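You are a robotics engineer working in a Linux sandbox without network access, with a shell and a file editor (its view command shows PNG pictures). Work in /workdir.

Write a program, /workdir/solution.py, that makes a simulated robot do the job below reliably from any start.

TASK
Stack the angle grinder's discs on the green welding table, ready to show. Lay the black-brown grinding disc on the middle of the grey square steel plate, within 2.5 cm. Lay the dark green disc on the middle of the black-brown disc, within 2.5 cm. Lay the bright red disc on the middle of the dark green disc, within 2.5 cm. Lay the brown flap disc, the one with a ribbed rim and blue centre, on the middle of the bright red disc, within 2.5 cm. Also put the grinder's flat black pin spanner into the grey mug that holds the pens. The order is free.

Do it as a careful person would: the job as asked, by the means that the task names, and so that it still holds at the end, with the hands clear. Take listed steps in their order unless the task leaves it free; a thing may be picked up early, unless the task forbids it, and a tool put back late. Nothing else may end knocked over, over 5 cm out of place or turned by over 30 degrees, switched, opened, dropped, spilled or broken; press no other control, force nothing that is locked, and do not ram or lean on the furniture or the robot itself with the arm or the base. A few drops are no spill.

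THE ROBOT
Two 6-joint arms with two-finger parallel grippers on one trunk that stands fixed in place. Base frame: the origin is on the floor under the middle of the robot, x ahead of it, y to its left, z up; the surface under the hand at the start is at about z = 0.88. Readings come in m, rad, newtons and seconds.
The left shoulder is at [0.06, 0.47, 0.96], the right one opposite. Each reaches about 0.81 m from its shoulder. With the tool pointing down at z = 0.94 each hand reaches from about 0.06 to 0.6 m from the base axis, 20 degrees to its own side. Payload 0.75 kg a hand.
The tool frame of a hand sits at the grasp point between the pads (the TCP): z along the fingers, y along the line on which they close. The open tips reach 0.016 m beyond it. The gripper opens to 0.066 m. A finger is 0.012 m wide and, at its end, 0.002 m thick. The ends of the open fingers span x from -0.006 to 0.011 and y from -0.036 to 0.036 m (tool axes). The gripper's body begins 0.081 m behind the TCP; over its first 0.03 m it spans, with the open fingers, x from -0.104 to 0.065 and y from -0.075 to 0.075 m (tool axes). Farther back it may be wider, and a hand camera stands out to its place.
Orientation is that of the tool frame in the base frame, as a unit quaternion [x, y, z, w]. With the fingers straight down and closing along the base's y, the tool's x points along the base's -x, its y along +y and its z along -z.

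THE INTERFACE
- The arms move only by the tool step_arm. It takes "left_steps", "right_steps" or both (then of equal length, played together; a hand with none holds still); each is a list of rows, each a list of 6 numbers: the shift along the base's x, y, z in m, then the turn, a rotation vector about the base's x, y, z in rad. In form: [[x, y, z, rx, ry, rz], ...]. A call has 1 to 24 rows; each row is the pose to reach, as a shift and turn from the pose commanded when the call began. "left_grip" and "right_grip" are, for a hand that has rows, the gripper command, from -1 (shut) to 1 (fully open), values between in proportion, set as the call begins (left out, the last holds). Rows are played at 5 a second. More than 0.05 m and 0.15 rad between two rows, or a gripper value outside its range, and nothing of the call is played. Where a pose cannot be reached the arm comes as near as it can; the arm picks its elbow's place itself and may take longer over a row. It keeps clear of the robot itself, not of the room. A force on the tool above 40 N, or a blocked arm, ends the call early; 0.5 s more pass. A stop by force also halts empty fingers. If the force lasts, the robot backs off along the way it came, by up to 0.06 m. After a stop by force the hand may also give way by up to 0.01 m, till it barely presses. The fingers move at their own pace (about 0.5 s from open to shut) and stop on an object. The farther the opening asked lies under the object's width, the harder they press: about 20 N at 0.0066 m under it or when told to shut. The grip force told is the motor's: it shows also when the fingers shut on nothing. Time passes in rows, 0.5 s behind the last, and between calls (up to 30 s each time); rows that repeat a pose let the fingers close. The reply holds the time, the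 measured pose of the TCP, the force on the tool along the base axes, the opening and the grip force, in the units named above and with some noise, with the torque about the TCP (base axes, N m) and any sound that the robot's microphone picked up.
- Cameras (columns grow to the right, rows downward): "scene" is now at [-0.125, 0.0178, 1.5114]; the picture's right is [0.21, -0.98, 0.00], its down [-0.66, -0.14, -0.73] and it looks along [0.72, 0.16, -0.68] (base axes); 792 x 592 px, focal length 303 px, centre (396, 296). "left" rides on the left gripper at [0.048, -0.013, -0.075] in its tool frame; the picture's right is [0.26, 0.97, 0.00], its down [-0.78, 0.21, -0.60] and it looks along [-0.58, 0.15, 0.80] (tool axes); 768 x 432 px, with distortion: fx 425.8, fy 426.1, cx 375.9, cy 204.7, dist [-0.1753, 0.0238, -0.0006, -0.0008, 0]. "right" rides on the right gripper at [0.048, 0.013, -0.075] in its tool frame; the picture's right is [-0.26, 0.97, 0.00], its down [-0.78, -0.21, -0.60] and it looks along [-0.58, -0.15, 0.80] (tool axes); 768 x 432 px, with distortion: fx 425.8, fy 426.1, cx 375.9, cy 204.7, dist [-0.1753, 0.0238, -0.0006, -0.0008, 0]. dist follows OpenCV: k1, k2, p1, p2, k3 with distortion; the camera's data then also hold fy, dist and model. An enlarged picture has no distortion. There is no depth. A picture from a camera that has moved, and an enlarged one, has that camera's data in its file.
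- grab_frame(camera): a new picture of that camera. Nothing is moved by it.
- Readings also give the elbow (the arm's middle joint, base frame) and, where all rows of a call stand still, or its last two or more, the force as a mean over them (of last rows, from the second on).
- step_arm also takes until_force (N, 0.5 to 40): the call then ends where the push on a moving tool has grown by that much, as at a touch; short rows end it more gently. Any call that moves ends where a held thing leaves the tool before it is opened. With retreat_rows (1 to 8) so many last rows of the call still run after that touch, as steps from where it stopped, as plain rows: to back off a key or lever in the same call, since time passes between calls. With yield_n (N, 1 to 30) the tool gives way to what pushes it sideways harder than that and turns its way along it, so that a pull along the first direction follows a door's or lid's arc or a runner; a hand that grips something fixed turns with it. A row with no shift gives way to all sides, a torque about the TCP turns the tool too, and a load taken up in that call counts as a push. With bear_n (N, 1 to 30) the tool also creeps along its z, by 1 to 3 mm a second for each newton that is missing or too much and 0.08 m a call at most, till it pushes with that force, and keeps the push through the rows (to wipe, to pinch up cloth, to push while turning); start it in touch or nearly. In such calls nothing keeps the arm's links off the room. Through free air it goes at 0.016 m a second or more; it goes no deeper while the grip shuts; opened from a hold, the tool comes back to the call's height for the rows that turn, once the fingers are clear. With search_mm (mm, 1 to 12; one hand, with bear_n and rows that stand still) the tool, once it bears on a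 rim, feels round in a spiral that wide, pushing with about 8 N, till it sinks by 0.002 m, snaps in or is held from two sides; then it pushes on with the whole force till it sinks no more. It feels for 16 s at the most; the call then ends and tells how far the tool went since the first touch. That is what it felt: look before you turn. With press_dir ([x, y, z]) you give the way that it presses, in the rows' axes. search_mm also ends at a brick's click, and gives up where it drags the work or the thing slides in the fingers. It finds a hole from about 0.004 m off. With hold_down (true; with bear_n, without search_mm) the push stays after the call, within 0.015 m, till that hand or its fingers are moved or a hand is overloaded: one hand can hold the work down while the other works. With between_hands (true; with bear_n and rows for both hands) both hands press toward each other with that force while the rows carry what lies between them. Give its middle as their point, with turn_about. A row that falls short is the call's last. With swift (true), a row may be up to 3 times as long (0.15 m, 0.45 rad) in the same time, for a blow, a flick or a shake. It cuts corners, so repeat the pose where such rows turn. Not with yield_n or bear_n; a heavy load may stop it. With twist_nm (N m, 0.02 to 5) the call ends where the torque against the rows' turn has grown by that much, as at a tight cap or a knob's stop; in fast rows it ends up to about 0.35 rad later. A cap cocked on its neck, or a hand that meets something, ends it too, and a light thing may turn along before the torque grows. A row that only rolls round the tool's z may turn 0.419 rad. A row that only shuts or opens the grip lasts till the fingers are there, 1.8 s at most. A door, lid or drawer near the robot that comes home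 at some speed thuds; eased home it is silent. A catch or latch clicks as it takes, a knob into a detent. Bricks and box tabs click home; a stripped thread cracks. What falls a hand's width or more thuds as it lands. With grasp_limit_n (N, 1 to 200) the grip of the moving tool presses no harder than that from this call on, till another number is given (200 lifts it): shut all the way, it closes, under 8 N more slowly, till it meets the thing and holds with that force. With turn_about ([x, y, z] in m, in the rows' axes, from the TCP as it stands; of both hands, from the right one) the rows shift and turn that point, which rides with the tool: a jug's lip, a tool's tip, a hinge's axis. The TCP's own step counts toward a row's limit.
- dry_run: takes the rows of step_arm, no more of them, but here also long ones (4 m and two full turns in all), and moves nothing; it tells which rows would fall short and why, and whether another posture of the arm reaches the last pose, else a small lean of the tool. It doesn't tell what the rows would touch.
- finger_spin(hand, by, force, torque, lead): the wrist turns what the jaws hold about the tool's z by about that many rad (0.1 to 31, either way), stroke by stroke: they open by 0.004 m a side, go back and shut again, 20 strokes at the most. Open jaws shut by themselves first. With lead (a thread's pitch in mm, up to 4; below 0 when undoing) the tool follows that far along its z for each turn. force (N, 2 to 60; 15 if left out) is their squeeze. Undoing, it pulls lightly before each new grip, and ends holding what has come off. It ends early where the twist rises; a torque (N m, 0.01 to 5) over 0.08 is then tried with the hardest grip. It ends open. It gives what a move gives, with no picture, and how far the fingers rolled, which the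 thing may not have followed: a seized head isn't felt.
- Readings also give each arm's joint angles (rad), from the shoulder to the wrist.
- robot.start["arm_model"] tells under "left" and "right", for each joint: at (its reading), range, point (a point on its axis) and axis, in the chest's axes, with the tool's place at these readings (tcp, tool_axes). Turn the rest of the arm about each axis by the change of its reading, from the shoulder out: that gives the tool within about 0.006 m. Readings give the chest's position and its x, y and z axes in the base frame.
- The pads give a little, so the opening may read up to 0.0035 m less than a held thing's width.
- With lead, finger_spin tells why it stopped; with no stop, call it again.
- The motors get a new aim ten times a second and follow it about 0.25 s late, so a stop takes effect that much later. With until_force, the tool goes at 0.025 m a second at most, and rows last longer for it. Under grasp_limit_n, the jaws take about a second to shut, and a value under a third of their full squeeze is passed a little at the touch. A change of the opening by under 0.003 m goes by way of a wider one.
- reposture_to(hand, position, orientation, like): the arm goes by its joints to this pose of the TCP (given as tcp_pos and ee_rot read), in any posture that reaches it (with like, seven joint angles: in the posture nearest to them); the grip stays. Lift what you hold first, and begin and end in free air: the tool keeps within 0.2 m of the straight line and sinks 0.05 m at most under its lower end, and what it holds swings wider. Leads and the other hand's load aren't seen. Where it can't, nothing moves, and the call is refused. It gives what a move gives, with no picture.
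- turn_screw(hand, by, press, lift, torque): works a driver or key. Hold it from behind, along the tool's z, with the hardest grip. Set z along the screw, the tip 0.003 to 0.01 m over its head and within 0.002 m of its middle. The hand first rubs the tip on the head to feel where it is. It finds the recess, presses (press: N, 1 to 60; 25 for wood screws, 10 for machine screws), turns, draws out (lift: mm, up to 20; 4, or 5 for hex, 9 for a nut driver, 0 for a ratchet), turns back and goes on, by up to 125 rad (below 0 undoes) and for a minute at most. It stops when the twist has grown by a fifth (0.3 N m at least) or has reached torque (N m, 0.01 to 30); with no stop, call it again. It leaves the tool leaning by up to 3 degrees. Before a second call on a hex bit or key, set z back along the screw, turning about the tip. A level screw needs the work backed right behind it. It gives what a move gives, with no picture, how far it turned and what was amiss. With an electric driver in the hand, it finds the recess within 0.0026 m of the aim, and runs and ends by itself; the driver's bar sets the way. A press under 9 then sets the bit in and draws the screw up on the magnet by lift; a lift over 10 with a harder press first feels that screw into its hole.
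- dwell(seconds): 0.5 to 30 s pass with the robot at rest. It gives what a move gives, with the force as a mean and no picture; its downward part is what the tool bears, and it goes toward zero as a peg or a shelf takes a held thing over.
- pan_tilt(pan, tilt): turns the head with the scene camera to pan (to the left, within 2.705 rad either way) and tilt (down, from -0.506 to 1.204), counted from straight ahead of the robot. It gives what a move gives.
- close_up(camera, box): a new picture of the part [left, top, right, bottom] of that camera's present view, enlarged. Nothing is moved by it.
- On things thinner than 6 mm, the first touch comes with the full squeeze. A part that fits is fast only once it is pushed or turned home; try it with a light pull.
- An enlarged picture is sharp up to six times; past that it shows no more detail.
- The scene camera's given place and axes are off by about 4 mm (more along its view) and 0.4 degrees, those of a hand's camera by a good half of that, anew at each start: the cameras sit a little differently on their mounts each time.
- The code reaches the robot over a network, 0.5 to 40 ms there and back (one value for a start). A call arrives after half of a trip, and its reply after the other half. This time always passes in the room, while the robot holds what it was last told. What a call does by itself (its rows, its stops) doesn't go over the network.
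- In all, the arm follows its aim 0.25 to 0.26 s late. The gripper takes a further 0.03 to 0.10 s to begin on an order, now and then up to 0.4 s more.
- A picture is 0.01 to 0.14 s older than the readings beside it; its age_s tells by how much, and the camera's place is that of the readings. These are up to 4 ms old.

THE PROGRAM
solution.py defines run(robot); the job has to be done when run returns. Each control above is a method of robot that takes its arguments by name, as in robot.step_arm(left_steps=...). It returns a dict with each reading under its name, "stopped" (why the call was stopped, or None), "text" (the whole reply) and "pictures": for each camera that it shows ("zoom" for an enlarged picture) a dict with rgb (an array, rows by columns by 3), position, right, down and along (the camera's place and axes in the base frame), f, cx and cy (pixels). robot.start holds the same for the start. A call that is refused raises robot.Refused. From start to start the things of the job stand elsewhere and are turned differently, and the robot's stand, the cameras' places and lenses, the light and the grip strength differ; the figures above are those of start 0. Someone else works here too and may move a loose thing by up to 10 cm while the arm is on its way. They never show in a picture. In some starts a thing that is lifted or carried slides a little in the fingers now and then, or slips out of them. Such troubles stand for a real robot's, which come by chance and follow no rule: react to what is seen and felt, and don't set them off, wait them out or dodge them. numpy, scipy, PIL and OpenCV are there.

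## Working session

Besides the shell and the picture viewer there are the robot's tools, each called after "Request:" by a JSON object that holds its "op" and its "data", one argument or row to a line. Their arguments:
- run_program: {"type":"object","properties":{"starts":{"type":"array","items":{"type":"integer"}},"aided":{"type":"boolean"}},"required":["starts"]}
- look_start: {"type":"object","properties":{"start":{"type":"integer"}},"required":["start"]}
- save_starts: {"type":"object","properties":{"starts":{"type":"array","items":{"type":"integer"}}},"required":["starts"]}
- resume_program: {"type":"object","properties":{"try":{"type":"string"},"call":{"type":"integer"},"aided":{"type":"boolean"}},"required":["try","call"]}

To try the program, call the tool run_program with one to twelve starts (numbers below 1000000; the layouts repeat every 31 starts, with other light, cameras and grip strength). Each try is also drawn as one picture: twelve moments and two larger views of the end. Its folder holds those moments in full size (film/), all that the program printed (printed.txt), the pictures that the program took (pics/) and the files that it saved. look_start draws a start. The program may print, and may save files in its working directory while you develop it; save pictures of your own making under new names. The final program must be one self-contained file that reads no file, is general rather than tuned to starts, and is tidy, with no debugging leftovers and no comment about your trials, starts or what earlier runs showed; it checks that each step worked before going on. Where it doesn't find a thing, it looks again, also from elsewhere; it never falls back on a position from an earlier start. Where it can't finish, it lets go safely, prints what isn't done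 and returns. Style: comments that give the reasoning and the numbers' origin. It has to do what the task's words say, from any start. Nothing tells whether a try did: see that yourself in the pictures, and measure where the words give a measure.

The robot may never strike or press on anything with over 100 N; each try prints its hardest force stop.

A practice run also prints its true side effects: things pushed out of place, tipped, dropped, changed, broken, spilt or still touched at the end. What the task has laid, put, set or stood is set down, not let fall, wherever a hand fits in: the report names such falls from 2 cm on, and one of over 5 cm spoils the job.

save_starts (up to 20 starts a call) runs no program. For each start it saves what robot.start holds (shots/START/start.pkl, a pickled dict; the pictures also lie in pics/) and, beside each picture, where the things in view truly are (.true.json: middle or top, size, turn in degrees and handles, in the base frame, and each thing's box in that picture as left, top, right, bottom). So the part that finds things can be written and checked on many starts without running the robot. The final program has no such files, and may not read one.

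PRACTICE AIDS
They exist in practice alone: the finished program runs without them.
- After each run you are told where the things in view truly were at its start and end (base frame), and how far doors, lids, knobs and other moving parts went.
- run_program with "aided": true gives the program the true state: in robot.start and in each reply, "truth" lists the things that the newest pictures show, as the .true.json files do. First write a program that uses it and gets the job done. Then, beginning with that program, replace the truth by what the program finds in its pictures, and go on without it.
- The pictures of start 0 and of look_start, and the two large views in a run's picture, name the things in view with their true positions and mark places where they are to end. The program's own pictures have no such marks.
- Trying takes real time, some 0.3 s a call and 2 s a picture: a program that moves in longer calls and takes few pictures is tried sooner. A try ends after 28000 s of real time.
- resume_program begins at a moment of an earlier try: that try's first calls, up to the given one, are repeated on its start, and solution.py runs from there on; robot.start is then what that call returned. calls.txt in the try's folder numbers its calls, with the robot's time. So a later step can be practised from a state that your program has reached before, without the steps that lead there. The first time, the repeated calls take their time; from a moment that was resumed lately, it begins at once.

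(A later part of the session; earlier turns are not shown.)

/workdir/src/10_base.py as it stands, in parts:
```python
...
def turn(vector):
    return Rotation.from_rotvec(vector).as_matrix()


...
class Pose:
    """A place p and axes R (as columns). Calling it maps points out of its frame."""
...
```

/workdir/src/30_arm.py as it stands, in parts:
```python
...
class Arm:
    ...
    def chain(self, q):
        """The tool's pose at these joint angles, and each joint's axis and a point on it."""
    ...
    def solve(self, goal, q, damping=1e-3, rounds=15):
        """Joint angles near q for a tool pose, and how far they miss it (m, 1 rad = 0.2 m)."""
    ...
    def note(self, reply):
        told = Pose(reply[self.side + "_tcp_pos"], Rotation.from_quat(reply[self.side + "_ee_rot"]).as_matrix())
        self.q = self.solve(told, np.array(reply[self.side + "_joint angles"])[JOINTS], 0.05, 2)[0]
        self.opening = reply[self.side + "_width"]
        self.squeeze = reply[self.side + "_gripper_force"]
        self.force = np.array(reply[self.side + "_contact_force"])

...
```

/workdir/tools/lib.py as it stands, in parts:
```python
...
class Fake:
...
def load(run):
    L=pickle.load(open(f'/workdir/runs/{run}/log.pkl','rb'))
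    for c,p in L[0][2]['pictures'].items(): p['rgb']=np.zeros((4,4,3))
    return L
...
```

```bash
cd /workdir && cat src/30_arm.py
```

```text
# ---------------------------------------------------------------- the arms

# Corners of the finger on the tool's +y side, y counted from its tip; fitted to the
# outline in the hand cameras: up the outer front edge, the tip's two corners, up the back edge.
FINGER_OUTLINE = np.array([[0.0125, 0.015, -0.009], [0.0087, 0.0, 0.016],
                           [-0.0016, 0.0, 0.016], [-0.0161, 0.004, -0.024]])
FINGER_BODY = np.array([[0.0087, 0.0, 0.016], [-0.0016, 0.0, 0.016], [0.017, 0.033, -0.039],
                        [-0.031, 0.008, -0.064], [-0.01, 0.05, -0.07], [0.025, 0.04, -0.06], [0.025, 0.005, -0.04]])
TIP = np.array([0.0035, 0.0, 0.016])    # midway between the finger tips, tool frame
MAX_OPENING = 0.066
# Measured: a moving joint stops FRICTION short of its command (rad); at the shoulder this grows
# with the arm's weight (per N m), and the weight also pulls shoulder and elbow down by SAG.
FRICTION = np.array([0.0025, 0.006, 0.0065, 0.002, 0.004, 0.003])
FRICTION_PER_NM = np.array([0, 0.0013, 0, 0, 0, 0])
SAG_PER_NM = np.array([0, 0.0024, 0.0014, 0, 0, 0])
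JOINTS = [0, 1, 3, 4, 5, 6]             # the third of the seven joints told is a dummy


class Trouble(Exception):
    """A step did not work out; the caller may look again and retry."""


class Arm:
    def __init__(self, robot, side):
        self.robot, self.side = robot, side
        start = robot.start
        model = start["arm_model"][side]
        chest = Pose(start["chest position"])
        self.zero = np.array(model["at"])[JOINTS]
        self.limits = np.array(model["range"])[JOINTS]
        self.points = chest(np.array(model["point"])[JOINTS])
        self.axes = unit(np.array(model["axis"])[JOINTS])
        self.home = Pose(chest(model["tcp"]), Rotation.from_matrix(np.array(model["tool_axes"]).T).as_matrix())
        self.shoulder = self.points[1]
        self.told_mount = self.home.inverse() * View(start["pictures"][side]).pose
        self.mount = self.told_mount
        self.errors = np.zeros(15)      # see true_tool and true_camera
        self.sightings = []
        self.trim = np.zeros(6)         # shift and turn added to commands, learnt from where moves end
        self.push = np.zeros(6)         # the way each joint is being pushed through its friction
        self.command = Pose(self.command_for(self.zero).p, FINGERS_DOWN)
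        self.q = self.zero
        self.note(start)

    def chain(self, q):
        """The tool's pose at these joint angles, and each joint's axis and a point on it."""
        link, axes, points = Pose(np.zeros(3)), [], []
        for axis, point, angle in zip(self.axes, self.points, q - self.zero):
            axes.append(link.R @ axis)
            points.append(link(point))
            R = cv2.Rodrigues(axis * angle)[0]
            link = link * Pose(point - R @ point, R)
        return link * self.home, np.array(axes), np.array(points)

    def solve(self, goal, q, damping=1e-3, rounds=15):
        """Joint angles near q for a tool pose, and how far they miss it (m, 1 rad = 0.2 m)."""
        weight = np.array([1, 1, 1, 0.2, 0.2, 0.2])
        for _ in range(rounds):
            tool, axes, points = self.chain(q)
            miss = np.r_[goal.p - tool.p, turn_vector(goal.R @ tool.R.T)] * weight
            if np.linalg.norm(miss) < 2e-5:
                break
            J = np.vstack([np.cross(axes, tool.p - points).T, axes.T]) * weight[:, None]
            step = np.linalg.solve(J.T @ J + damping ** 2 * np.eye(6), J.T @ miss)
            q = q + step * min(1, 0.5 / abs(step).max())
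        return q, np.linalg.norm(miss)

    def note(self, reply):
        told = Pose(reply[self.side + "_tcp_pos"], Rotation.from_quat(reply[self.side + "_ee_rot"]).as_matrix())
        self.q = self.solve(told, np.array(reply[self.side + "_joint angles"])[JOINTS], 0.05, 2)[0]
        self.opening = reply[self.side + "_width"]
        self.squeeze = reply[self.side + "_gripper_force"]
        self.force = np.array(reply[self.side + "_contact_force"])

    def true_tool(self, q, errors):
        """The readings are off by a fixed angle in each joint and a shift of the whole arm."""
        return self.chain(q + errors[:6])[0].shifted(errors[6:9])

    def true_camera(self, q, errors):
        return self.true_tool(q, errors) * Pose(self.mount.p, turn(errors[9:12]) @ self.mount.R)

    @property
    def tool(self):
        return self.true_tool(self.q, self.errors)

    def calibrate(self, seen, known, turned):
        """Refits the errors to one more thing that lies flat: as the hand sees it, and where it is."""
        self.sightings.append((self.q, seen, known, turned))
        spread = np.array([0.02, 0.015, 0.02, 0.05, 0.04, 0.05] + [0.008] * 3 + [0.005] * 3 + [1e-6] * 3)

        def costs(x):
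            misses = []
            for q, seen, known, turned in self.sightings:
                pose = self.true_camera(q, x * spread) * seen
                misses += [(pose.p - known.p) / [0.002, 0.002, 0.001], pose.R[:2, 2] / 0.007,
                           [turned * turn_vector(pose.R @ known.R.T)[2] / 0.015]]
            m = np.concatenate(misses)
            return np.r_[np.sign(m) * 2 * np.sqrt(np.log1p(m * m / 4)), x]

        self.errors = least_squares(costs, self.errors / spread, method="lm", ftol=1e-3).x * spread

    def split(self, pose):
        """Place, yaw and lean; the yaw is unwrapped about the middle of the wrist's range."""
        lean = swing(-UP, pose.R[:, 2])
        middle = bearing(pose.p - self.shoulder)
        yaw = bearing(-(turn(-lean) @ pose.R)[:, 0])
        return np.r_[pose.p, middle + wrap(yaw - middle), lean]

    def plan(self, goal, pace=0.03, spin=0.12, q=None):
        q = self.q if q is None else q
        a, b = self.split(self.true_tool(q, self.errors)), self.split(goal)
        count = int(max(np.linalg.norm((b - a)[:3]) / pace, np.linalg.norm((b - a)[3:]) / spin)) + 1
        path, offset = [], self.errors[:6]
        for s in np.linspace(a, b, count + 1)[1:]:
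            q, miss = self.solve(Pose(s[:3] - self.errors[6:9], tool_axes(s[3], s[4:])), q + offset)
            q = q - offset
            if miss > 0.002 or np.any(q < self.limits[:, 0]) or np.any(q > self.limits[:, 1]):
                raise Trouble("the %s hand cannot reach there" % self.side)
            path.append(q)
        return path

    def command_for(self, q):
        """The pose to command so that the soft joints end at q."""
        tool, axes, points = self.chain(q)
        torque = np.zeros(6)
        for kg, place, n in ((0.8, points[2], 2), (0.55, points[4], 3), (0.9, tool([0, 0, -0.11]), 6)):
            torque[:n] -= 9.81 * kg * np.cross(axes[:n], place - points[:n])[:, 2]
        pose = self.chain(q - SAG_PER_NM * torque + self.push * (FRICTION + FRICTION_PER_NM * abs(torque)))[0]
        return Pose(pose.p + self.trim[:3], turn(self.trim[3:]) @ pose.R)

    def play(self, path, opening=None, **options):
        """Sends joint waypoints, each joint commanded beyond its aim by its friction."""
        commands, before = [], self.q
        for q in path:
            moving = abs(q - before) > 0.0012
            self.push = np.where(moving, np.sign(q - before), self.push * 0.7)
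            before = np.where(moving, q, before)
            commands.append(self.command_for(q))
        commands.append(commands[-1])
        if opening is not None:
            options[self.side + "_grip"] = float(np.clip(2 * opening / MAX_OPENING - 1, -1, 1))
        for first in range(0, len(commands), 24):
            part = commands[first:first + 24]
            rows = [np.r_[c.p - self.command.p, turn_vector(c.R @ self.command.R.T)].tolist() for c in part]
            reply = self.robot.step_arm(**{self.side + "_steps": rows}, **options)
            self.note(reply)
            if reply["stopped"]:
                self.command = self.chain(self.q)[0]
                self.push = np.zeros(6)
                raise Trouble("the %s arm stopped: %s" % (self.side, reply["stopped"]))
            self.command = part[-1]

    def move(self, goal, pace=0.03, spin=0.12, within=None, opening=None, learn=True):
        for _ in range(4):
            path = self.plan(goal, pace, spin)
            self.play(path, opening)
            if learn:
                self.trim += 0.6 * np.r_[goal.p - self.tool.p, turn_vector(goal.R @ self.tool.R.T)]
            if within is None or np.linalg.norm(self.tool.p - goal.p) < within:
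                return

    def grip(self, opening, rows=3, **options):
        options[self.side + "_grip"] = float(np.clip(2 * opening / MAX_OPENING - 1, -1, 1))
        self.note(self.robot.step_arm(**{self.side + "_steps": [[0.0] * 6] * rows}, **options))

    def finger(self, sign, corners=FINGER_OUTLINE):
        return (corners + [0, self.opening / 2, 0]) * [1, sign, 1]

    def look(self):
        view = View(self.robot.grab_frame(camera=self.side)["pictures"][self.side])
        self.q = self.solve(view.pose * self.told_mount.inverse(), self.q, 0.05, 2)[0]
        if self.mount is self.told_mount:
            self.find_mount(view)
        view.pose = self.mount
        for sign in (-1, 1):
            corners = self.finger(sign, FINGER_BODY)
            outline = np.vstack([np.linspace(a, b, 12) for a in corners for b in corners])
            cv2.fillConvexPoly(view.free, cv2.convexHull(view.project(outline).astype(np.int32)), 0)
        view.free = cv2.erode(view.free, np.ones((7, 7)))
        view.pose = self.true_camera(self.q, self.errors)
        return view

    def find_mount(self, view):
        """Finds where the camera sits on the hand from the outline of the fingers."""
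        image = np.log(cv2.GaussianBlur(view.rgb, (0, 0), 1).max(axis=2) + 10)
        points, along = [], []
        for sign in (-1, 1):
            corners = self.finger(sign)
            for a, b in zip(corners, corners[1:]):
                points.append(np.linspace(a, b, 16)[2:-2])
                along.append(np.tile(unit(b - a) * sign, (12, 1)))
        points, along = np.vstack(points), np.vstack(along)

        def pixels(shift, p=points):
            view.pose = self.told_mount.shifted(shift)
            return view.project(p)

        shift = np.zeros(3)
        outward = unit(pixels(shift, points + 1e-4 * along) - pixels(shift))[:, ::-1] * [-1, 1]
        for reach in (36, 20, 10, 5):
            steps = np.arange(-reach, reach, 0.25)
            lines = pixels(shift)[:, None] + steps[:, None] * outward[:, None]
            values = cv2.remap(image, lines.astype(np.float32), None, cv2.INTER_LINEAR)
            rise = values[:, 8:] - values[:, :-8]
            edge = lines[np.arange(len(lines)), rise.argmax(axis=1) + 4]
            seen = rise.max(axis=1) > 0.12
            fit = least_squares(lambda s: np.sum((pixels(s) - edge) * outward, axis=1)[seen], shift,
                                loss="cauchy", f_scale=reach / 8, x_scale=1e-3)
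            shift = fit.x
        good = np.sum(abs(fit.fun) < 1.5) > 0.6 * len(points)
        if good:
            self.mount = self.told_mount.shifted(shift)
```

```bash
cd /workdir && cat dev/log.py dev/common.py dev/exp_disc.py dev/exp_flap.py tools/lib.py tools/mont.py
```

```text
# ---- dev only
import pickle, traceback, time
np.set_printoptions(suppress=True, precision=4, linewidth=170, legacy='1.25')
class Rec:
    def __init__(s, robot):
        s._r=robot; s.start=robot.start; s.Refused=robot.Refused; s.log=[('start',{},s.strip(robot.start))]; s.truth={}; s.upd(robot.start); s.n=0; s.last=robot.start
    def strip(s,r):
        r=dict(r); r['pictures']={c:{k:v for k,v in p.items() if k!='rgb'} for c,p in r.get('pictures',{}).items()}; return r
    def upd(s,r):
        for t in r.get('truth') or []: s.truth[t['name']]=t
    def mark(s,tag,**k): s.log.append(('mark:'+tag,dict(k,n=s.n),{}))
    def __getattr__(s,name):
        f=getattr(s._r,name)
        def g(**k):
            r=f(**k); s.n+=1; s.log.append((name,dict(k,n=s.n),s.strip(r))); s.upd(r)
            if 'time_s' in r: s.last=r
            if r.get('stopped'): print('  [call',s.n,'stopped:',r['stopped'],']')
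            return r
        return g
_run=run
def run(robot):
    global REC
    REC=Rec(robot)
    try: _run(REC)
    except Exception: print('CRASH', traceback.format_exc())
    finally: pickle.dump(REC.log,open('log.pkl','wb'))
def dbg(*a):
    print(f'[{REC.n}]',*a,file=open('dbg.txt','a'))
def survey(robot, scene):
    found={}
    for y in (-0.3,0.3):
        mid=np.array([0.43,y,TABLE_Z])
        uv=scene.project(mid+[[x,yy,z] for x in(-.24,.3) for yy in(-.38,.38) for z in(0,.03)])
        box=np.clip(np.r_[uv.min(0),uv.max(0)],0,[792,592]*2).astype(int).tolist()
        v=View(robot.close_up(camera='scene',box=box)['pictures']['zoom'])
        for t in STACK+[SPANNER]:
            p=locate(v,t,mid+UP*TOP[t],(.27,.33))
            if p is not None and (t not in found or v.q>found[t][1]): found[t]=(p,v.q)
    dbg({t.name[:5]:(p.p[:2].round(3).tolist(),q) for t,(p,q) in found.items()})
    return {t:p for t,(p,q) in found.items()}
TOP={t:t.thickness for t in STACK+[SPANNER]}
def see(a,t,known,cal=True):
    v=a.look(); p=locate(v,t,known.p,(.05,.05),.01,.05 if cal else .005)
    seen=v.pose.inverse()*p
    if cal: a.calibrate(seen,known,0)
    p2=a.true_camera(a.q,a.errors)*seen
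    dbg(' see',t.name,v.q,((p.p-known.p)*1e3).round(1),np.degrees(p.R[:2,2]).round(1),'->',((p2.p-known.p)*1e3).round(1),np.degrees(p2.R[:2,2]).round(1))
    return p2,(a.q,seen)
def tipat(p,yaw,lean,tip=TIP):
    R=tool_axes(yaw,heading(yaw-np.pi/2)*lean); return Pose(p-R@tip,R)
def st(a,g,tag): dbg(' ',tag,((a.tool.p-g.p)*1e3).round(1),np.degrees(turn_vector(g.R.T@a.tool.R)).round(1),'F',a.force,'w',a.opening,a.squeeze)
def dbg(*a):
    print(f'[{REC.n}]',*a,file=open('dbg.txt','a'))
def survey(robot, scene):
    found={}
    for y in (-0.3,0.3):
        mid=np.array([0.43,y,TABLE_Z])
        uv=scene.project(mid+[[x,yy,z] for x in(-.24,.3) for yy in(-.38,.38) for z in(0,.03)])
        box=np.clip(np.r_[uv.min(0),uv.max(0)],0,[792,592]*2).astype(int).tolist()
        v=View(robot.close_up(camera='scene',box=box)['pictures']['zoom'])
        for t in STACK+[SPANNER]:
            p=locate(v,t,mid+UP*TOP[t],(.27,.33))
            if p is not None and (t not in found or v.q>found[t][1]): found[t]=(p,v.q)
    dbg({t.name[:5]:(p.p[:2].round(3).tolist(),q) for t,(p,q) in found.items()})
    return {t:p for t,(p,q) in found.items()}
TOP={t:t.thickness for t in STACK+[SPANNER]}
def see(a,t,known,cal=True):
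    v=a.look(); p=locate(v,t,known.p,(.05,.05),.01,.05 if cal else .005)
    seen=v.pose.inverse()*p
    if cal: a.calibrate(seen,known,0)
    p2=a.true_camera(a.q,a.errors)*seen
    dbg(' see',t.name,v.q,((p.p-known.p)*1e3).round(1),np.degrees(p.R[:2,2]).round(1),'->',((p2.p-known.p)*1e3).round(1),np.degrees(p2.R[:2,2]).round(1))
    return p2,(a.q,seen)
def tipat(p,yaw,lean,tip=TIP):
    R=tool_axes(yaw,heading(yaw-np.pi/2)*lean); return Pose(p-R@tip,R)
def st(a,g,tag): dbg(' ',tag,((a.tool.p-g.p)*1e3).round(1),np.degrees(turn_vector(g.R.T@a.tool.R)).round(1),'F',a.force,'w',a.opening,a.squeeze)
def run(robot):
    arms={s:Arm(robot,s) for s in ('left','right')}
    park={s:Pose([.28,y,1.12],tool_axes(0)) for s,y in (('left',.53),('right',-.53))}
    for s,a in arms.items(): a.move(park[s],.04)
    robot.pan_tilt(pan=0,tilt=0.85)
    scene=View(robot.grab_frame(camera='scene')['pictures']['scene'])
    for under,t in zip(STACK,STACK[1:]):
        F=survey(robot,scene)
        a=min(arms.values(),key=lambda a:apart(a.shoulder,F[t].p)+apart(a.shoulder,F[under].p))
        lean=np.radians(22); sg=1 if a.side=='right' else -1
        y0=bearing(F[under].p-a.shoulder); y1=bearing(F[t].p-a.shoulder)
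        def lookpose(p,y):
            return tipat(p,y,lean,[-.022,0,.085])
        a.move(lookpose(F[under].p,y0),opening=.066); _,tgt=see(a,under,F[under])
        a.move(lookpose(F[t].p,y1)); p,_=see(a,t,F[t])
        off,w,depth=(0,.044,.0065) if t is FLAP else ((t.radius+.011)/2,t.radius-.011+.016,t.thickness)
        def grasp(p,y): return tipat(p+heading(y+sg*np.pi/2)*off-UP*(depth-.005*np.sin(lean)),y,lean)
        g=grasp(p.p,y1); a.move(g.shifted(UP*(depth+.012)),.02,opening=w,within=.002); st(a,g,'hover')
        p,_=see(a,t,F[t],False); g=grasp(p.p,y1)
        a.move(g.shifted(UP*(depth+.004)),.005,within=.0015); st(a,g,'hover2')
        for d in (.002,0,-.002,-.004):
            a.move(g.shifted(UP*d),.003,learn=False); st(a,g,f'down {d}')
        u=scene.project(g.p); box=(np.r_[u,u]+[-66,-50,66,50]).astype(int).tolist(); robot.close_up(camera='scene',box=box)
        a.grip(0); st(a,g,'shut'); a.look()
        a.move(g.shifted(UP*.04),.008); st(a,g,'lift'); a.look(); robot.close_up(camera='scene',box=box)
        dbg([(x['name'],x['centre'],x['tilt']) for x in robot.truth.values() if 'disc' in x['name']])
        top=(a.true_camera(tgt[0],a.errors)*tgt[1]).p; g=grasp(top+UP*t.thickness,y0)
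        a.move(g.shifted(UP*.02),.02,within=.002); st(a,g,'over')
        for d in (.006,.002,0,-.002,-.004):
            a.move(g.shifted(UP*d),.004,learn=False); st(a,g,f'down {d}')
        a.grip(a.opening+.011); st(a,g,'open')
        a.move(a.tool.shifted(UP*.02),.005); a.move(a.tool.shifted(UP*.12)); a.move(park[a.side],.04)
        TOP[t]=TOP[under]+t.thickness
    survey(robot,scene)
def run(robot):
    arms={s:Arm(robot,s) for s in ('left','right')}
    park={s:Pose([.28,y,1.12],tool_axes(0)) for s,y in (('left',.53),('right',-.53))}
    for s,a in arms.items(): a.move(park[s],.04)
    robot.pan_tilt(pan=0,tilt=0.85)
    scene=View(robot.grab_frame(camera='scene')['pictures']['scene'])
    F=survey(robot,scene); a=arms['left']
    for t,dy,ln in ((BLACK,0,.3),(BLACK,1.5,0),(FLAP,1,.1),(FLAP,0,0)):
        y=bearing(F[t].p-a.shoulder)+dy
        a.move(tipat(F[t].p,y,ln,[-.022,0,.085])); p,_=see(a,t,F[t])
    def at(dx,dy,lean=0): return tipat(p.p+heading(y)*dx+heading(y+np.pi/2)*dy,y,lean,(TIP if lean==0 else np.array([.0087,0,.016]))+[0,.033,0])
    a.move(at(0,0).shifted(UP*.012),.02,within=.001); p,_=see(a,FLAP,F[FLAP],False)
    for dx,dy,lean in [(0,0,0),(0,.002,0),(0,-.003,0),(0,-.011,0),(0,.02,0),(0,.027,0),(0,.036,0),(0,0,.45),(-.003,0,.45),(-.005,0,.45),(-.007,0,.45),(-.009,0,.45)]:
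        if dy>.015: dx,dy=dy,-.004
        g=at(dx,dy,lean); a.move(g.shifted(UP*.004),.005,within=.0007)
        a.move(g.shifted(-UP*.003),.002,learn=False); st(a,g,f'probe {dx} {dy} {lean}')
        while a.tool.p[2]-g.p[2]<-.0015 and a.force[2]<10 and a.tool.p[2]-g.p[2]>-.012:
            z=a.tool.p[2]-g.p[2]; a.move(g.shifted(UP*(z-.003)),.002,learn=False); st(a,g,'   deeper')
            if a.tool.p[2]-g.p[2]>z-.001: break
        if dx==0 and dy==0: a.look()
        a.move(g.shifted(UP*.008),.005)
    a.move(a.tool.shifted(UP*.08)); see(a,FLAP,F[FLAP],False)
import sys,pickle,glob,json,os
exec(''.join(open(f).read() for f in sorted(glob.glob('/workdir/src/*.py'))))
np.set_printoptions(suppress=True,precision=4,linewidth=170,legacy='1.25')
class Fake:
    def __init__(s,st): s.start=st
def load(run):
    L=pickle.load(open(f'/workdir/runs/{run}/log.pkl','rb'))
    for c,p in L[0][2]['pictures'].items(): p['rgb']=np.zeros((4,4,3))
    return L
def pic(run,n,cam=None):
    f=glob.glob(f'/workdir/runs/{run}/pics/{n:03d}_{cam or "*"}.png')[0]
    p=json.load(open(f[:-4]+'.json')); p['rgb']=cv2.imread(f)[...,::-1]; return p
def save(f,im): cv2.imwrite(f,np.clip(im,0,255).astype(np.uint8)[...,::-1] if im.ndim==3 else np.clip(im,0,255).astype(np.uint8))
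import sys
from PIL import Image, ImageDraw
# usage: mont.py out cols scale files...
out,cols,sc=sys.argv[1],int(sys.argv[2]),float(sys.argv[3]); fs=sys.argv[4:]
ims=[Image.open(f).convert('RGB') for f in fs]
ims=[i.resize((int(i.width*sc),int(i.height*sc)),Image.LANCZOS) for i in ims]
w=max(i.width for i in ims); h=max(i.height for i in ims)
W=Image.new('RGB',(w*cols,h*((len(ims)+cols-1)//cols)))
for k,(i,f) in enumerate(zip(ims,fs)):
    ImageDraw.Draw(i).text((3,3),'/'.join(x for x in f.split('/')[-3:] if x!='pics'),fill=(255,255,0))
    W.paste(i,((k%cols)*w,(k//cols)*h))
W.save(out)
```

View /workdir/start0/pics/000_scene.png

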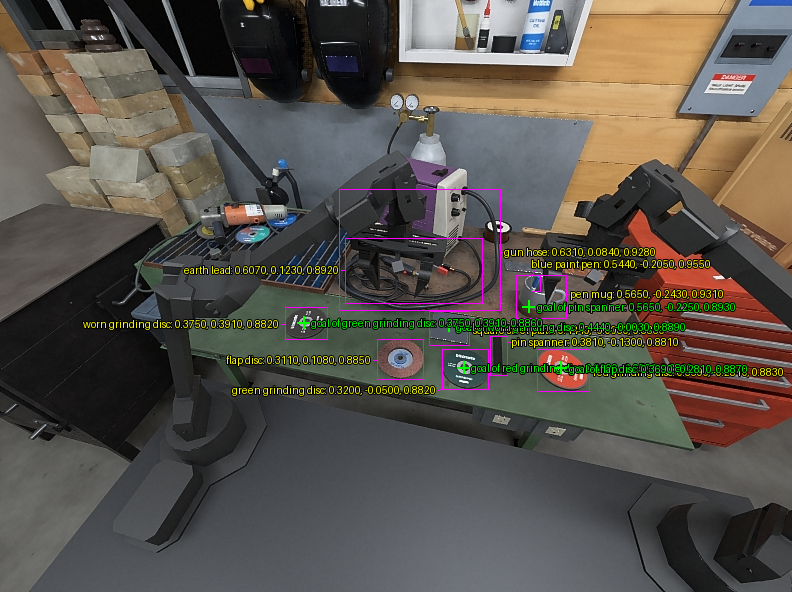

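```bash
cd /workdir && ls runs/006_start0 runs/006_start0/pics && cat runs/006_start0/dbg.txt && python3 - <<'E'
import json
for t in json.load(open('/workdir/shots/0/pics/000_scene.true.json')): print(t)
E
```

```text
runs/006_start0:
calls.txt
dbg.txt
film
film.png
log.pkl
pics
printed.txt
solution.py

runs/006_start0/pics:
000_left.json
000_left.png
000_right.json
000_right.png
000_scene.json
000_scene.png
005_scene.json
005_scene.png
006_zoom.json
006_zoom.png
007_zoom.json
007_zoom.png
010_left.json
010_left.png
012_left.json
012_left.png
015_left.json
015_left.png
017_left.json
017_left.png
022_left.json
022_left.png
025_left.json
025_left.png
070_left.json
070_left.png
091_left.json
091_left.png
[6] {'steel': ([0.447, -0.009], (1.0, 0.75, 96)), 'dark ': ([0.323, -0.057], (0.81, 1.0, 199)), 'red d': ([0.371, -0.288], (0.78, 1.0, 200)), 'pin s': ([0.383, -0.137], (0.99, 1.0, 96)), 'black': ([0.381, 0.384], (0.8, 1.0, 200)), 'flap ': ([0.315, 0.101], (1.0, 0.98, 245))}
[8]  see black-brown disc (0.78, 0.99, 164) [-6.4  6.9  0.6] [1.6 1.7] -> [-0.   0.4  0. ] [0.  0.1]
[10]  see black-brown disc (0.8, 1.0, 168) [-1.4  0.4 -1.4] [-0.9  0.3] -> [-1.2  0.4 -0.2] [-0.4  0.1]
[12]  see flap disc (0.88, 0.83, 174) [ 0.9 -0.9  0.5] [0.4 0.8] -> [ 0.1 -0.5  0.2] [0.3 0.6]
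[14]  see flap disc (0.82, 0.91, 192) [ 1.2 -1.5 -0.6] [ 0.1 -0.3] -> [ 0.5 -1.1 -0.3] [ 0.1 -0.2]
[18]  see flap disc (0.64, 0.61, 109) [-0.5 -1.5 -0.1] [-0.  0.] -> [-0.5 -1.5 -0.1] [-0.  0.]
[20]   probe 0 0 0 [-0.4  0.2 -0.3] [ 0.   0.  -0.1] F [ 1.8 -5.3 15.5] w 0.0657 0.0
[27]   probe 0 0.002 0 [ 0.9 -1.  -0.1] [ 0.  -0.2 -0.2] F [ 2.4 -3.7 11.7] w 0.0657 0.0
[33]   probe 0 -0.003 0 [-0.5 -0.1 -0.5] [-0.  -0.1 -0.1] F [ 2.3 -3.4 12.3] w 0.0661 0.1
[39]   probe 0 -0.011 0 [ 0.  -0.8 -0.2] [ 0.  -0.3  0.2] F [-0.8 -2.5 13.1] w 0.0657 0.0
[44]   probe 0.02 -0.004 0 [-0.2  0.1 -0.2] [-0.  -0.1 -0.1] F [-0.9  1.9  7.3] w 0.0661 0.1
[50]   probe 0.027 -0.004 0 [-0.1 -0.3 -0.3] [-0.2 -0.1 -0.2] F [ 5.2 -7.3 12.8] w 0.0657 0.0
[54]   probe 0.036 -0.004 0 [ 0.5 -0.5 -0.5] [-0.  0. -0.] F [ 2.7 -7.1 12.1] w 0.0661 0.2
[57]   probe 0 0 0.45 [-1.3 -0.5  0. ] [ 0.4 -0.6  0.2] F [ 0.3 -0.8  7.9] w 0.0661 0.0
[64]   probe -0.003 0 0.45 [ 0.2 -0.1 -0. ] [ 0.1 -0.6 -0. ] F [-0.6 -2.1 10.2] w 0.0661 0.0
[67]   probe -0.005 0 0.45 [-0.3 -0.5 -0.1] [ 0.2 -0.1 -0.1] F [ 1.1 -1.4  9.1] w 0.0661 0.0
[70]   probe -0.007 0 0.45 [ 0.5 -0.5 -0.2] [-0.1 -0.3  0.2] F [0.  0.2 7.7] w 0.0661 0.0
[73]   probe -0.009 0 0.45 [-0.2 -0.1 -0.3] [ 0.1 -0.4  0.4] F [ 0.7 -2.1  9.1] w 0.0661 0.1
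[76]  see flap disc (0.34, 0.62, 53) [-1.4 -1.5  2.3] [0.2 0.1] -> [-1.4 -1.5  2.3] [0.2 0.1]
time_s
things
```

```bash
cd /workdir && python3 tools/mont.py /tmp/m.png 2 1 runs/006_start0/pics/{017_left,025_left,006_zoom,007_zoom}.png && python3 - <<'E'
import json
for t in json.load(open('/workdir/shots/0/pics/000_scene.true.json'))['things']: print(t)
E
```

```text
{'name': 'worn grinding disc', 'centre': [0.375, 0.391, 0.882], 'size': [0.115, 0.115, 0.005], 'yaw': 13.0, 'tilt': 0, 'foot_top_z': [0.88, 0.885], 'box': [285, 307, 327, 339]}
{'name': 'square steel plate', 'centre': [0.444, -0.003, 0.883], 'size': [0.1, 0.1, 0.006], 'yaw': -90.0, 'tilt': 0, 'foot_top_z': [0.88, 0.886], 'box': [429, 311, 469, 345]}
{'name': 'green grinding disc', 'centre': [0.32, -0.05, 0.882], 'size': [0.11, 0.11, 0.005], 'yaw': -90.0, 'tilt': 0, 'foot_top_z': [0.88, 0.885], 'box': [442, 349, 488, 389]}
{'name': 'red grinding disc', 'centre': [0.369, -0.281, 0.883], 'size': [0.115, 0.115, 0.006], 'yaw': -18.0, 'tilt': 0, 'foot_top_z': [0.88, 0.886], 'box': [537, 349, 589, 391]}
{'name': 'flap disc', 'centre': [0.311, 0.108, 0.885], 'size': [0.115, 0.115, 0.011], 'yaw': 80.0, 'tilt': 0, 'foot_top_z': [0.88, 0.891], 'box': [377, 339, 423, 379]}
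{'name': 'pin spanner', 'centre': [0.381, -0.13, 0.881], 'size': [0.04, 0.003, 0.118], 'yaw': -90.0, 'tilt': 90, 'foot_top_z': [0.88, 0.883], 'box': [490, 336, 507, 375]}
{'name': 'pen mug', 'centre': [0.565, -0.243, 0.931], 'size': [0.117, 0.08, 0.092], 'yaw': -90.0, 'tilt': 0, 'foot_top_z': [0.885, 0.977], 'box': [516, 275, 566, 318]}
{'name': 'blue paint pen', 'centre': [0.544, -0.205, 0.955], 'size': [0.009, 0.009, 0.13], 'yaw': -85.0, 'tilt': 0, 'foot_top_z': [0.89, 1.02], 'box': [531, 275, 540, 291]}
{'name': 'green paint pen', 'centre': [0.557, -0.209, 0.95], 'size': [0.013, 0.013, 0.12], 'yaw': -85.0, 'tilt': 0, 'foot_top_z': [0.89, 1.01]}
{'name': 'yellow paint pen', 'centre': [0.569, -0.243, 0.95], 'size': [0.013, 0.013, 0.12], 'yaw': -85.0, 'tilt': 0, 'foot_top_z': [0.89, 1.01]}
{'name': 'gun hose', 'centre': [0.631, 0.084, 0.928], 'corners': [[0.847, 0.007, 1.095], [0.597, 0.357, 0.904], [0.498, 0.279, 0.9], [0.669, -0.126, 0.894]], 'top_z': 1.095, 'box': [339, 189, 500, 310]}
{'name': 'earth lead', 'centre': [0.607, 0.123, 0.892], 'corners': [[0.843, -0.003, 0.92], [0.619, 0.344, 0.89], [0.512, 0.257, 0.89], [0.659, -0.073, 0.89]], 'top_z': 0.92, 'box': [345, 238, 482, 303]}
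```

View /tmp/m.png

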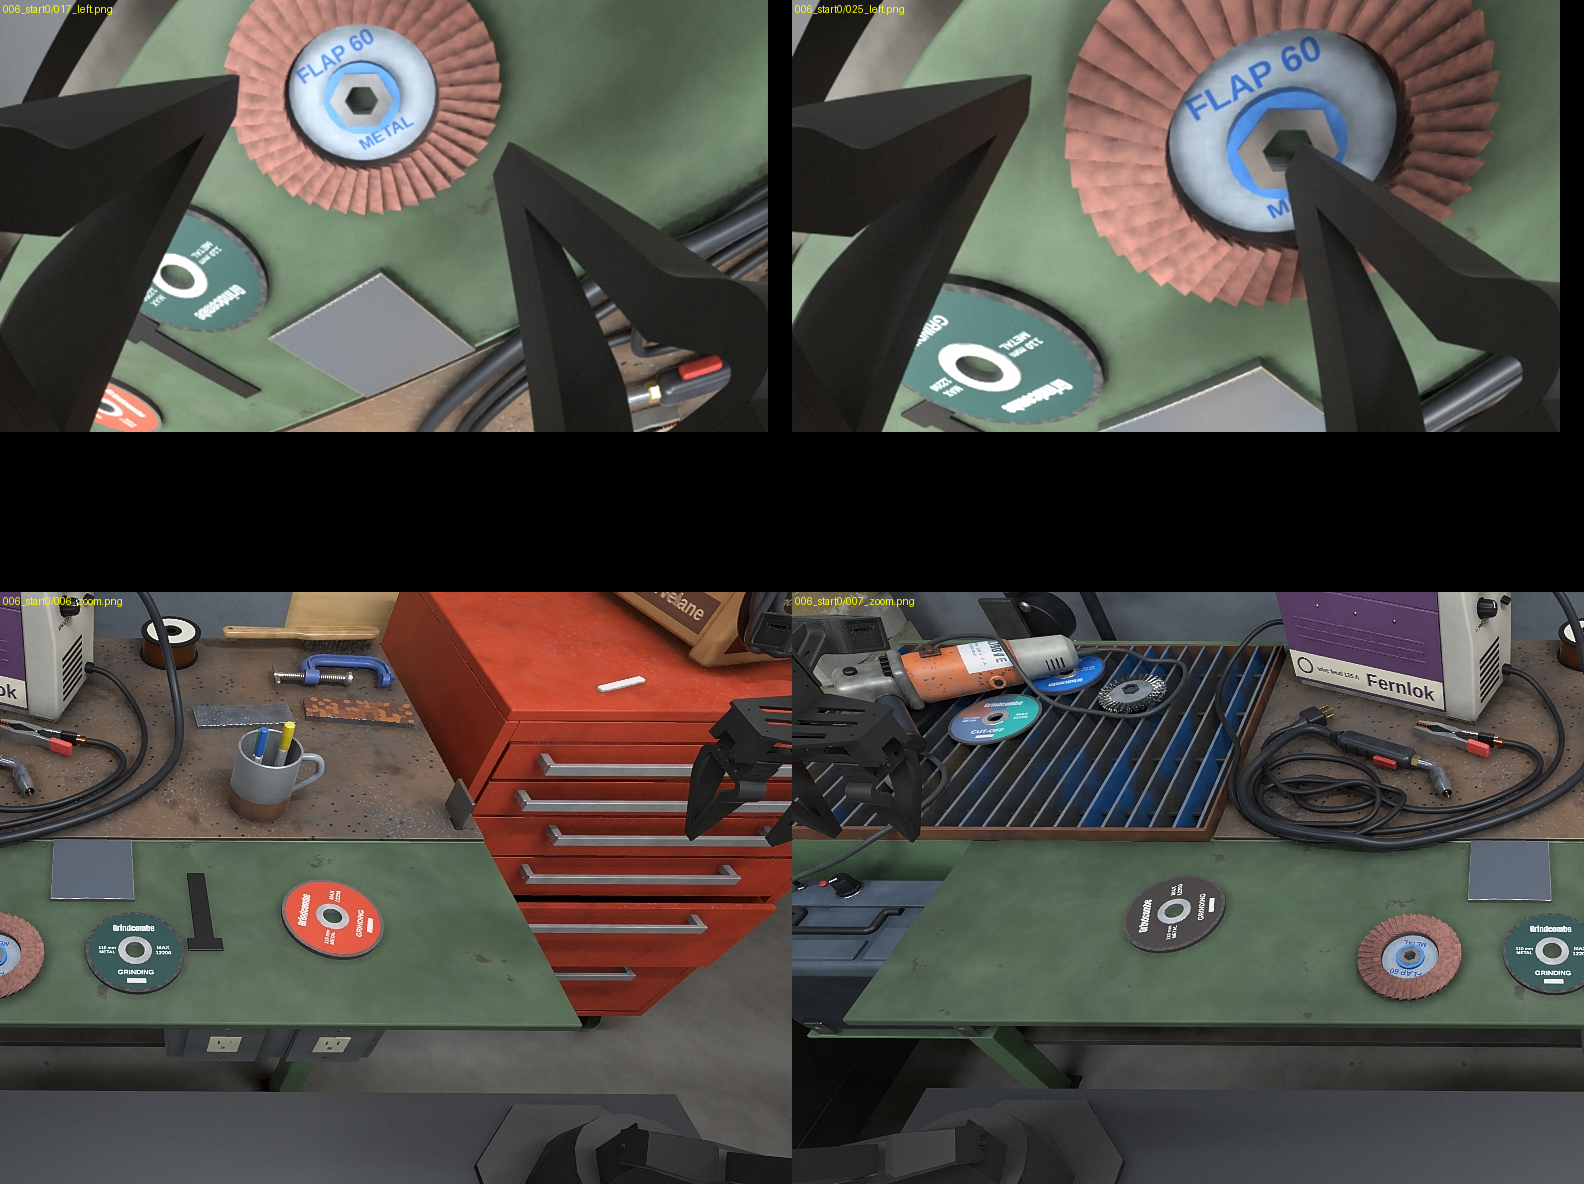

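```bash
cd /workdir && cat tools/droopfit.py && cat > tools/stiff.py <<'E'
exec(open('/workdir/tools/lib.py').read())
rows=[]
for run in sys.argv[1:]:
    L=load(run)
    for side in ('left','right'):
        a=Arm(Fake(L[0][2]),side); cmd=a.command
        for name,k,r in L[1:]:
            if name!='step_arm' or side+'_steps' not in k: continue
            s=np.array(k[side+'_steps'][-1]); cmd=Pose(cmd.p+s[:3],turn(s[3:])@cmd.R)
            a.note(r)
            if r['stopped']: break
            qc=a.solve(cmd,a.q)[0]
            tool,axes,points=a.chain(a.q)
            tau=np.cross(axes,tool.p-points)@a.force+axes@np.array(r[side+'_wrist_torque'])
            g=np.zeros(6)
            for kg, place, n in ((0.8, points[2], 2), (0.55, points[4], 3), (0.9, tool([0, 0, -0.11]), 6)):
                g[:n] -= 9.81 * kg * np.cross(axes[:n], place - points[:n])[:, 2]
            rows.append((a.q-qc,tau,g))
D=np.array(rows); print(D.shape)
for j in range(6):
    A=np.c_[D[:,1,j],D[:,2,j],np.ones(len(D))]; y=D[:,0,j]
    c=np.linalg.lstsq(A,y,rcond=None)[0]; print(j,c,'res',np.std(y-A@c),'sd y',y.std(),'sd tau',D[:,1,j].std())
print(a.points,a.limits)
E
python3 tools/stiff.py 005_start0 006_start0 004_start2 004_start4 004_start6
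```

```text
exec(open('/workdir/tools/lib.py').read())
def load_t(a,q):
    link=Pose(np.zeros(3)); A=[];P=[]
    for axis,point,angle in zip(a.axes,a.points,q-a.zero):
        A.append(link.R@axis);P.append(link(point)); R=turn(axis*angle); link=link*Pose(point-R@point,R)
    A=np.array(A);P=np.array(P); t=np.zeros(6)
    for m,x,n in ((.8,P[2],2),(.55,P[4],3),(.9,(link*a.home)([-.01,0,-.11]),6)): t[:n]-=9.81*m*np.cross(A[:n],x-P[:n])[:,2]
    return t
if __name__=='__main__':
 S=[]
 for run in ['004_start2','004_start4','004_start6']:
  L=load(run)
  for h in ['left','right']:
    a=Arm(Fake(L[0][2]),h); dp=np.zeros(3); dR=np.eye(3); D=[]
    for t,k,r in L[1:]:
        if t=='step_arm' and h+'_steps' in k:
            row=np.array(k[h+'_steps'][-1]); dp=dp+row[:3]; dR=turn(row[3:])@dR; q0=a.q; a.note(r); D.append((dp,dR,a.q,a.q-q0,len(k[h+'_steps']),load_t(a,a.q)))
    S.append((a,[d for d in D if d[4]<24 and d[2][2]>0.6],np.r_[0,0,.005]))
 for it in range(4):
    E=np.array([d[2]-a.solve(Pose(a.home.p+x+d[0],d[1]@FINGERS_DOWN),d[2])[0] for a,D,x in S for d in D])
    T=np.array([d[5] for a,D,x in S for d in D]); DQ=np.array([d[3] for a,D,x in S for d in D]); C=[]
    for j in range(6):
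        ok=abs(DQ[:,j])>.004; s=np.sign(DQ[ok,j]); X=np.c_[T[ok,j],-s,-s*abs(T[ok,j])]
        c=np.linalg.solve(X.T@X+1e-1*np.eye(3),X.T@E[ok,j]); C.append(c)
        if it==3: print(j,c*1e3,'res',np.std(E[ok,j]-X@c)*1e3,'T',T[:,j].min(),T[:,j].max())
    C=np.array(C)
    for a,D,x in S:
        r=[a.chain(d[2]-(C[:,0]*d[5]-np.sign(d[3])*(C[:,1]+C[:,2]*abs(d[5]))))[0].p-a.home.p-d[0] for d in D if abs(d[3][1:3]).min()>.004]
        x[:]=np.mean(r,0)
        if it==3:
            c=a.chain(a.zero-C[:,0]*load_t(a,a.zero))[0]; print(x*1e3,np.std(r,0)*1e3,'pred',(c.p-a.home.p)*1e3,turn_vector(c.R@FINGERS_DOWN)*1e3)
(435, 3, 6)
0 [ 0.001   0.     -0.0007] res 0.004699271114629926 sd y 0.0047847256657073695 sd tau 0.8961638630778505
1 [0.0024 0.0017 0.0023] res 0.01811360483774811 sd y 0.01931361204072335 sd tau 1.94544265718148
2 [ 0.002   0.0094 -0.0287] res 0.012965741949785841 sd y 0.015079226803206572 sd tau 3.851976078369146
3 [0.0002 0.0126 0.0033] res 0.008125114674825495 sd y 0.008567325533430203 sd tau 0.34183096233589505
4 [-0.0016 -0.0092 -0.0032] res 0.0102568008798142 sd y 0.010965976127506813 sd tau 2.3794703462929516
5 [ 0.0146  5.0061 -0.0026] res 0.009101049826852479 sd y 0.009172523635088303 sd tau 0.04678790265463443
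[[ 0.0601 -0.47    0.9119]
 [ 0.0601 -0.47    0.9599]
 [ 0.1198 -0.3679  1.242 ]
 [ 0.2122 -0.21    1.3227]
 [ 0.2584 -0.131   1.363 ]
 [ 0.2581 -0.1321  1.2583]] [[-3.0543  3.0543]
 [-1.8151  1.2217]
 [ 0.0349  3.1067]
 [-3.0543  3.0543]
 [-1.8326  2.1991]
 [-3.0543  3.0543]]
```

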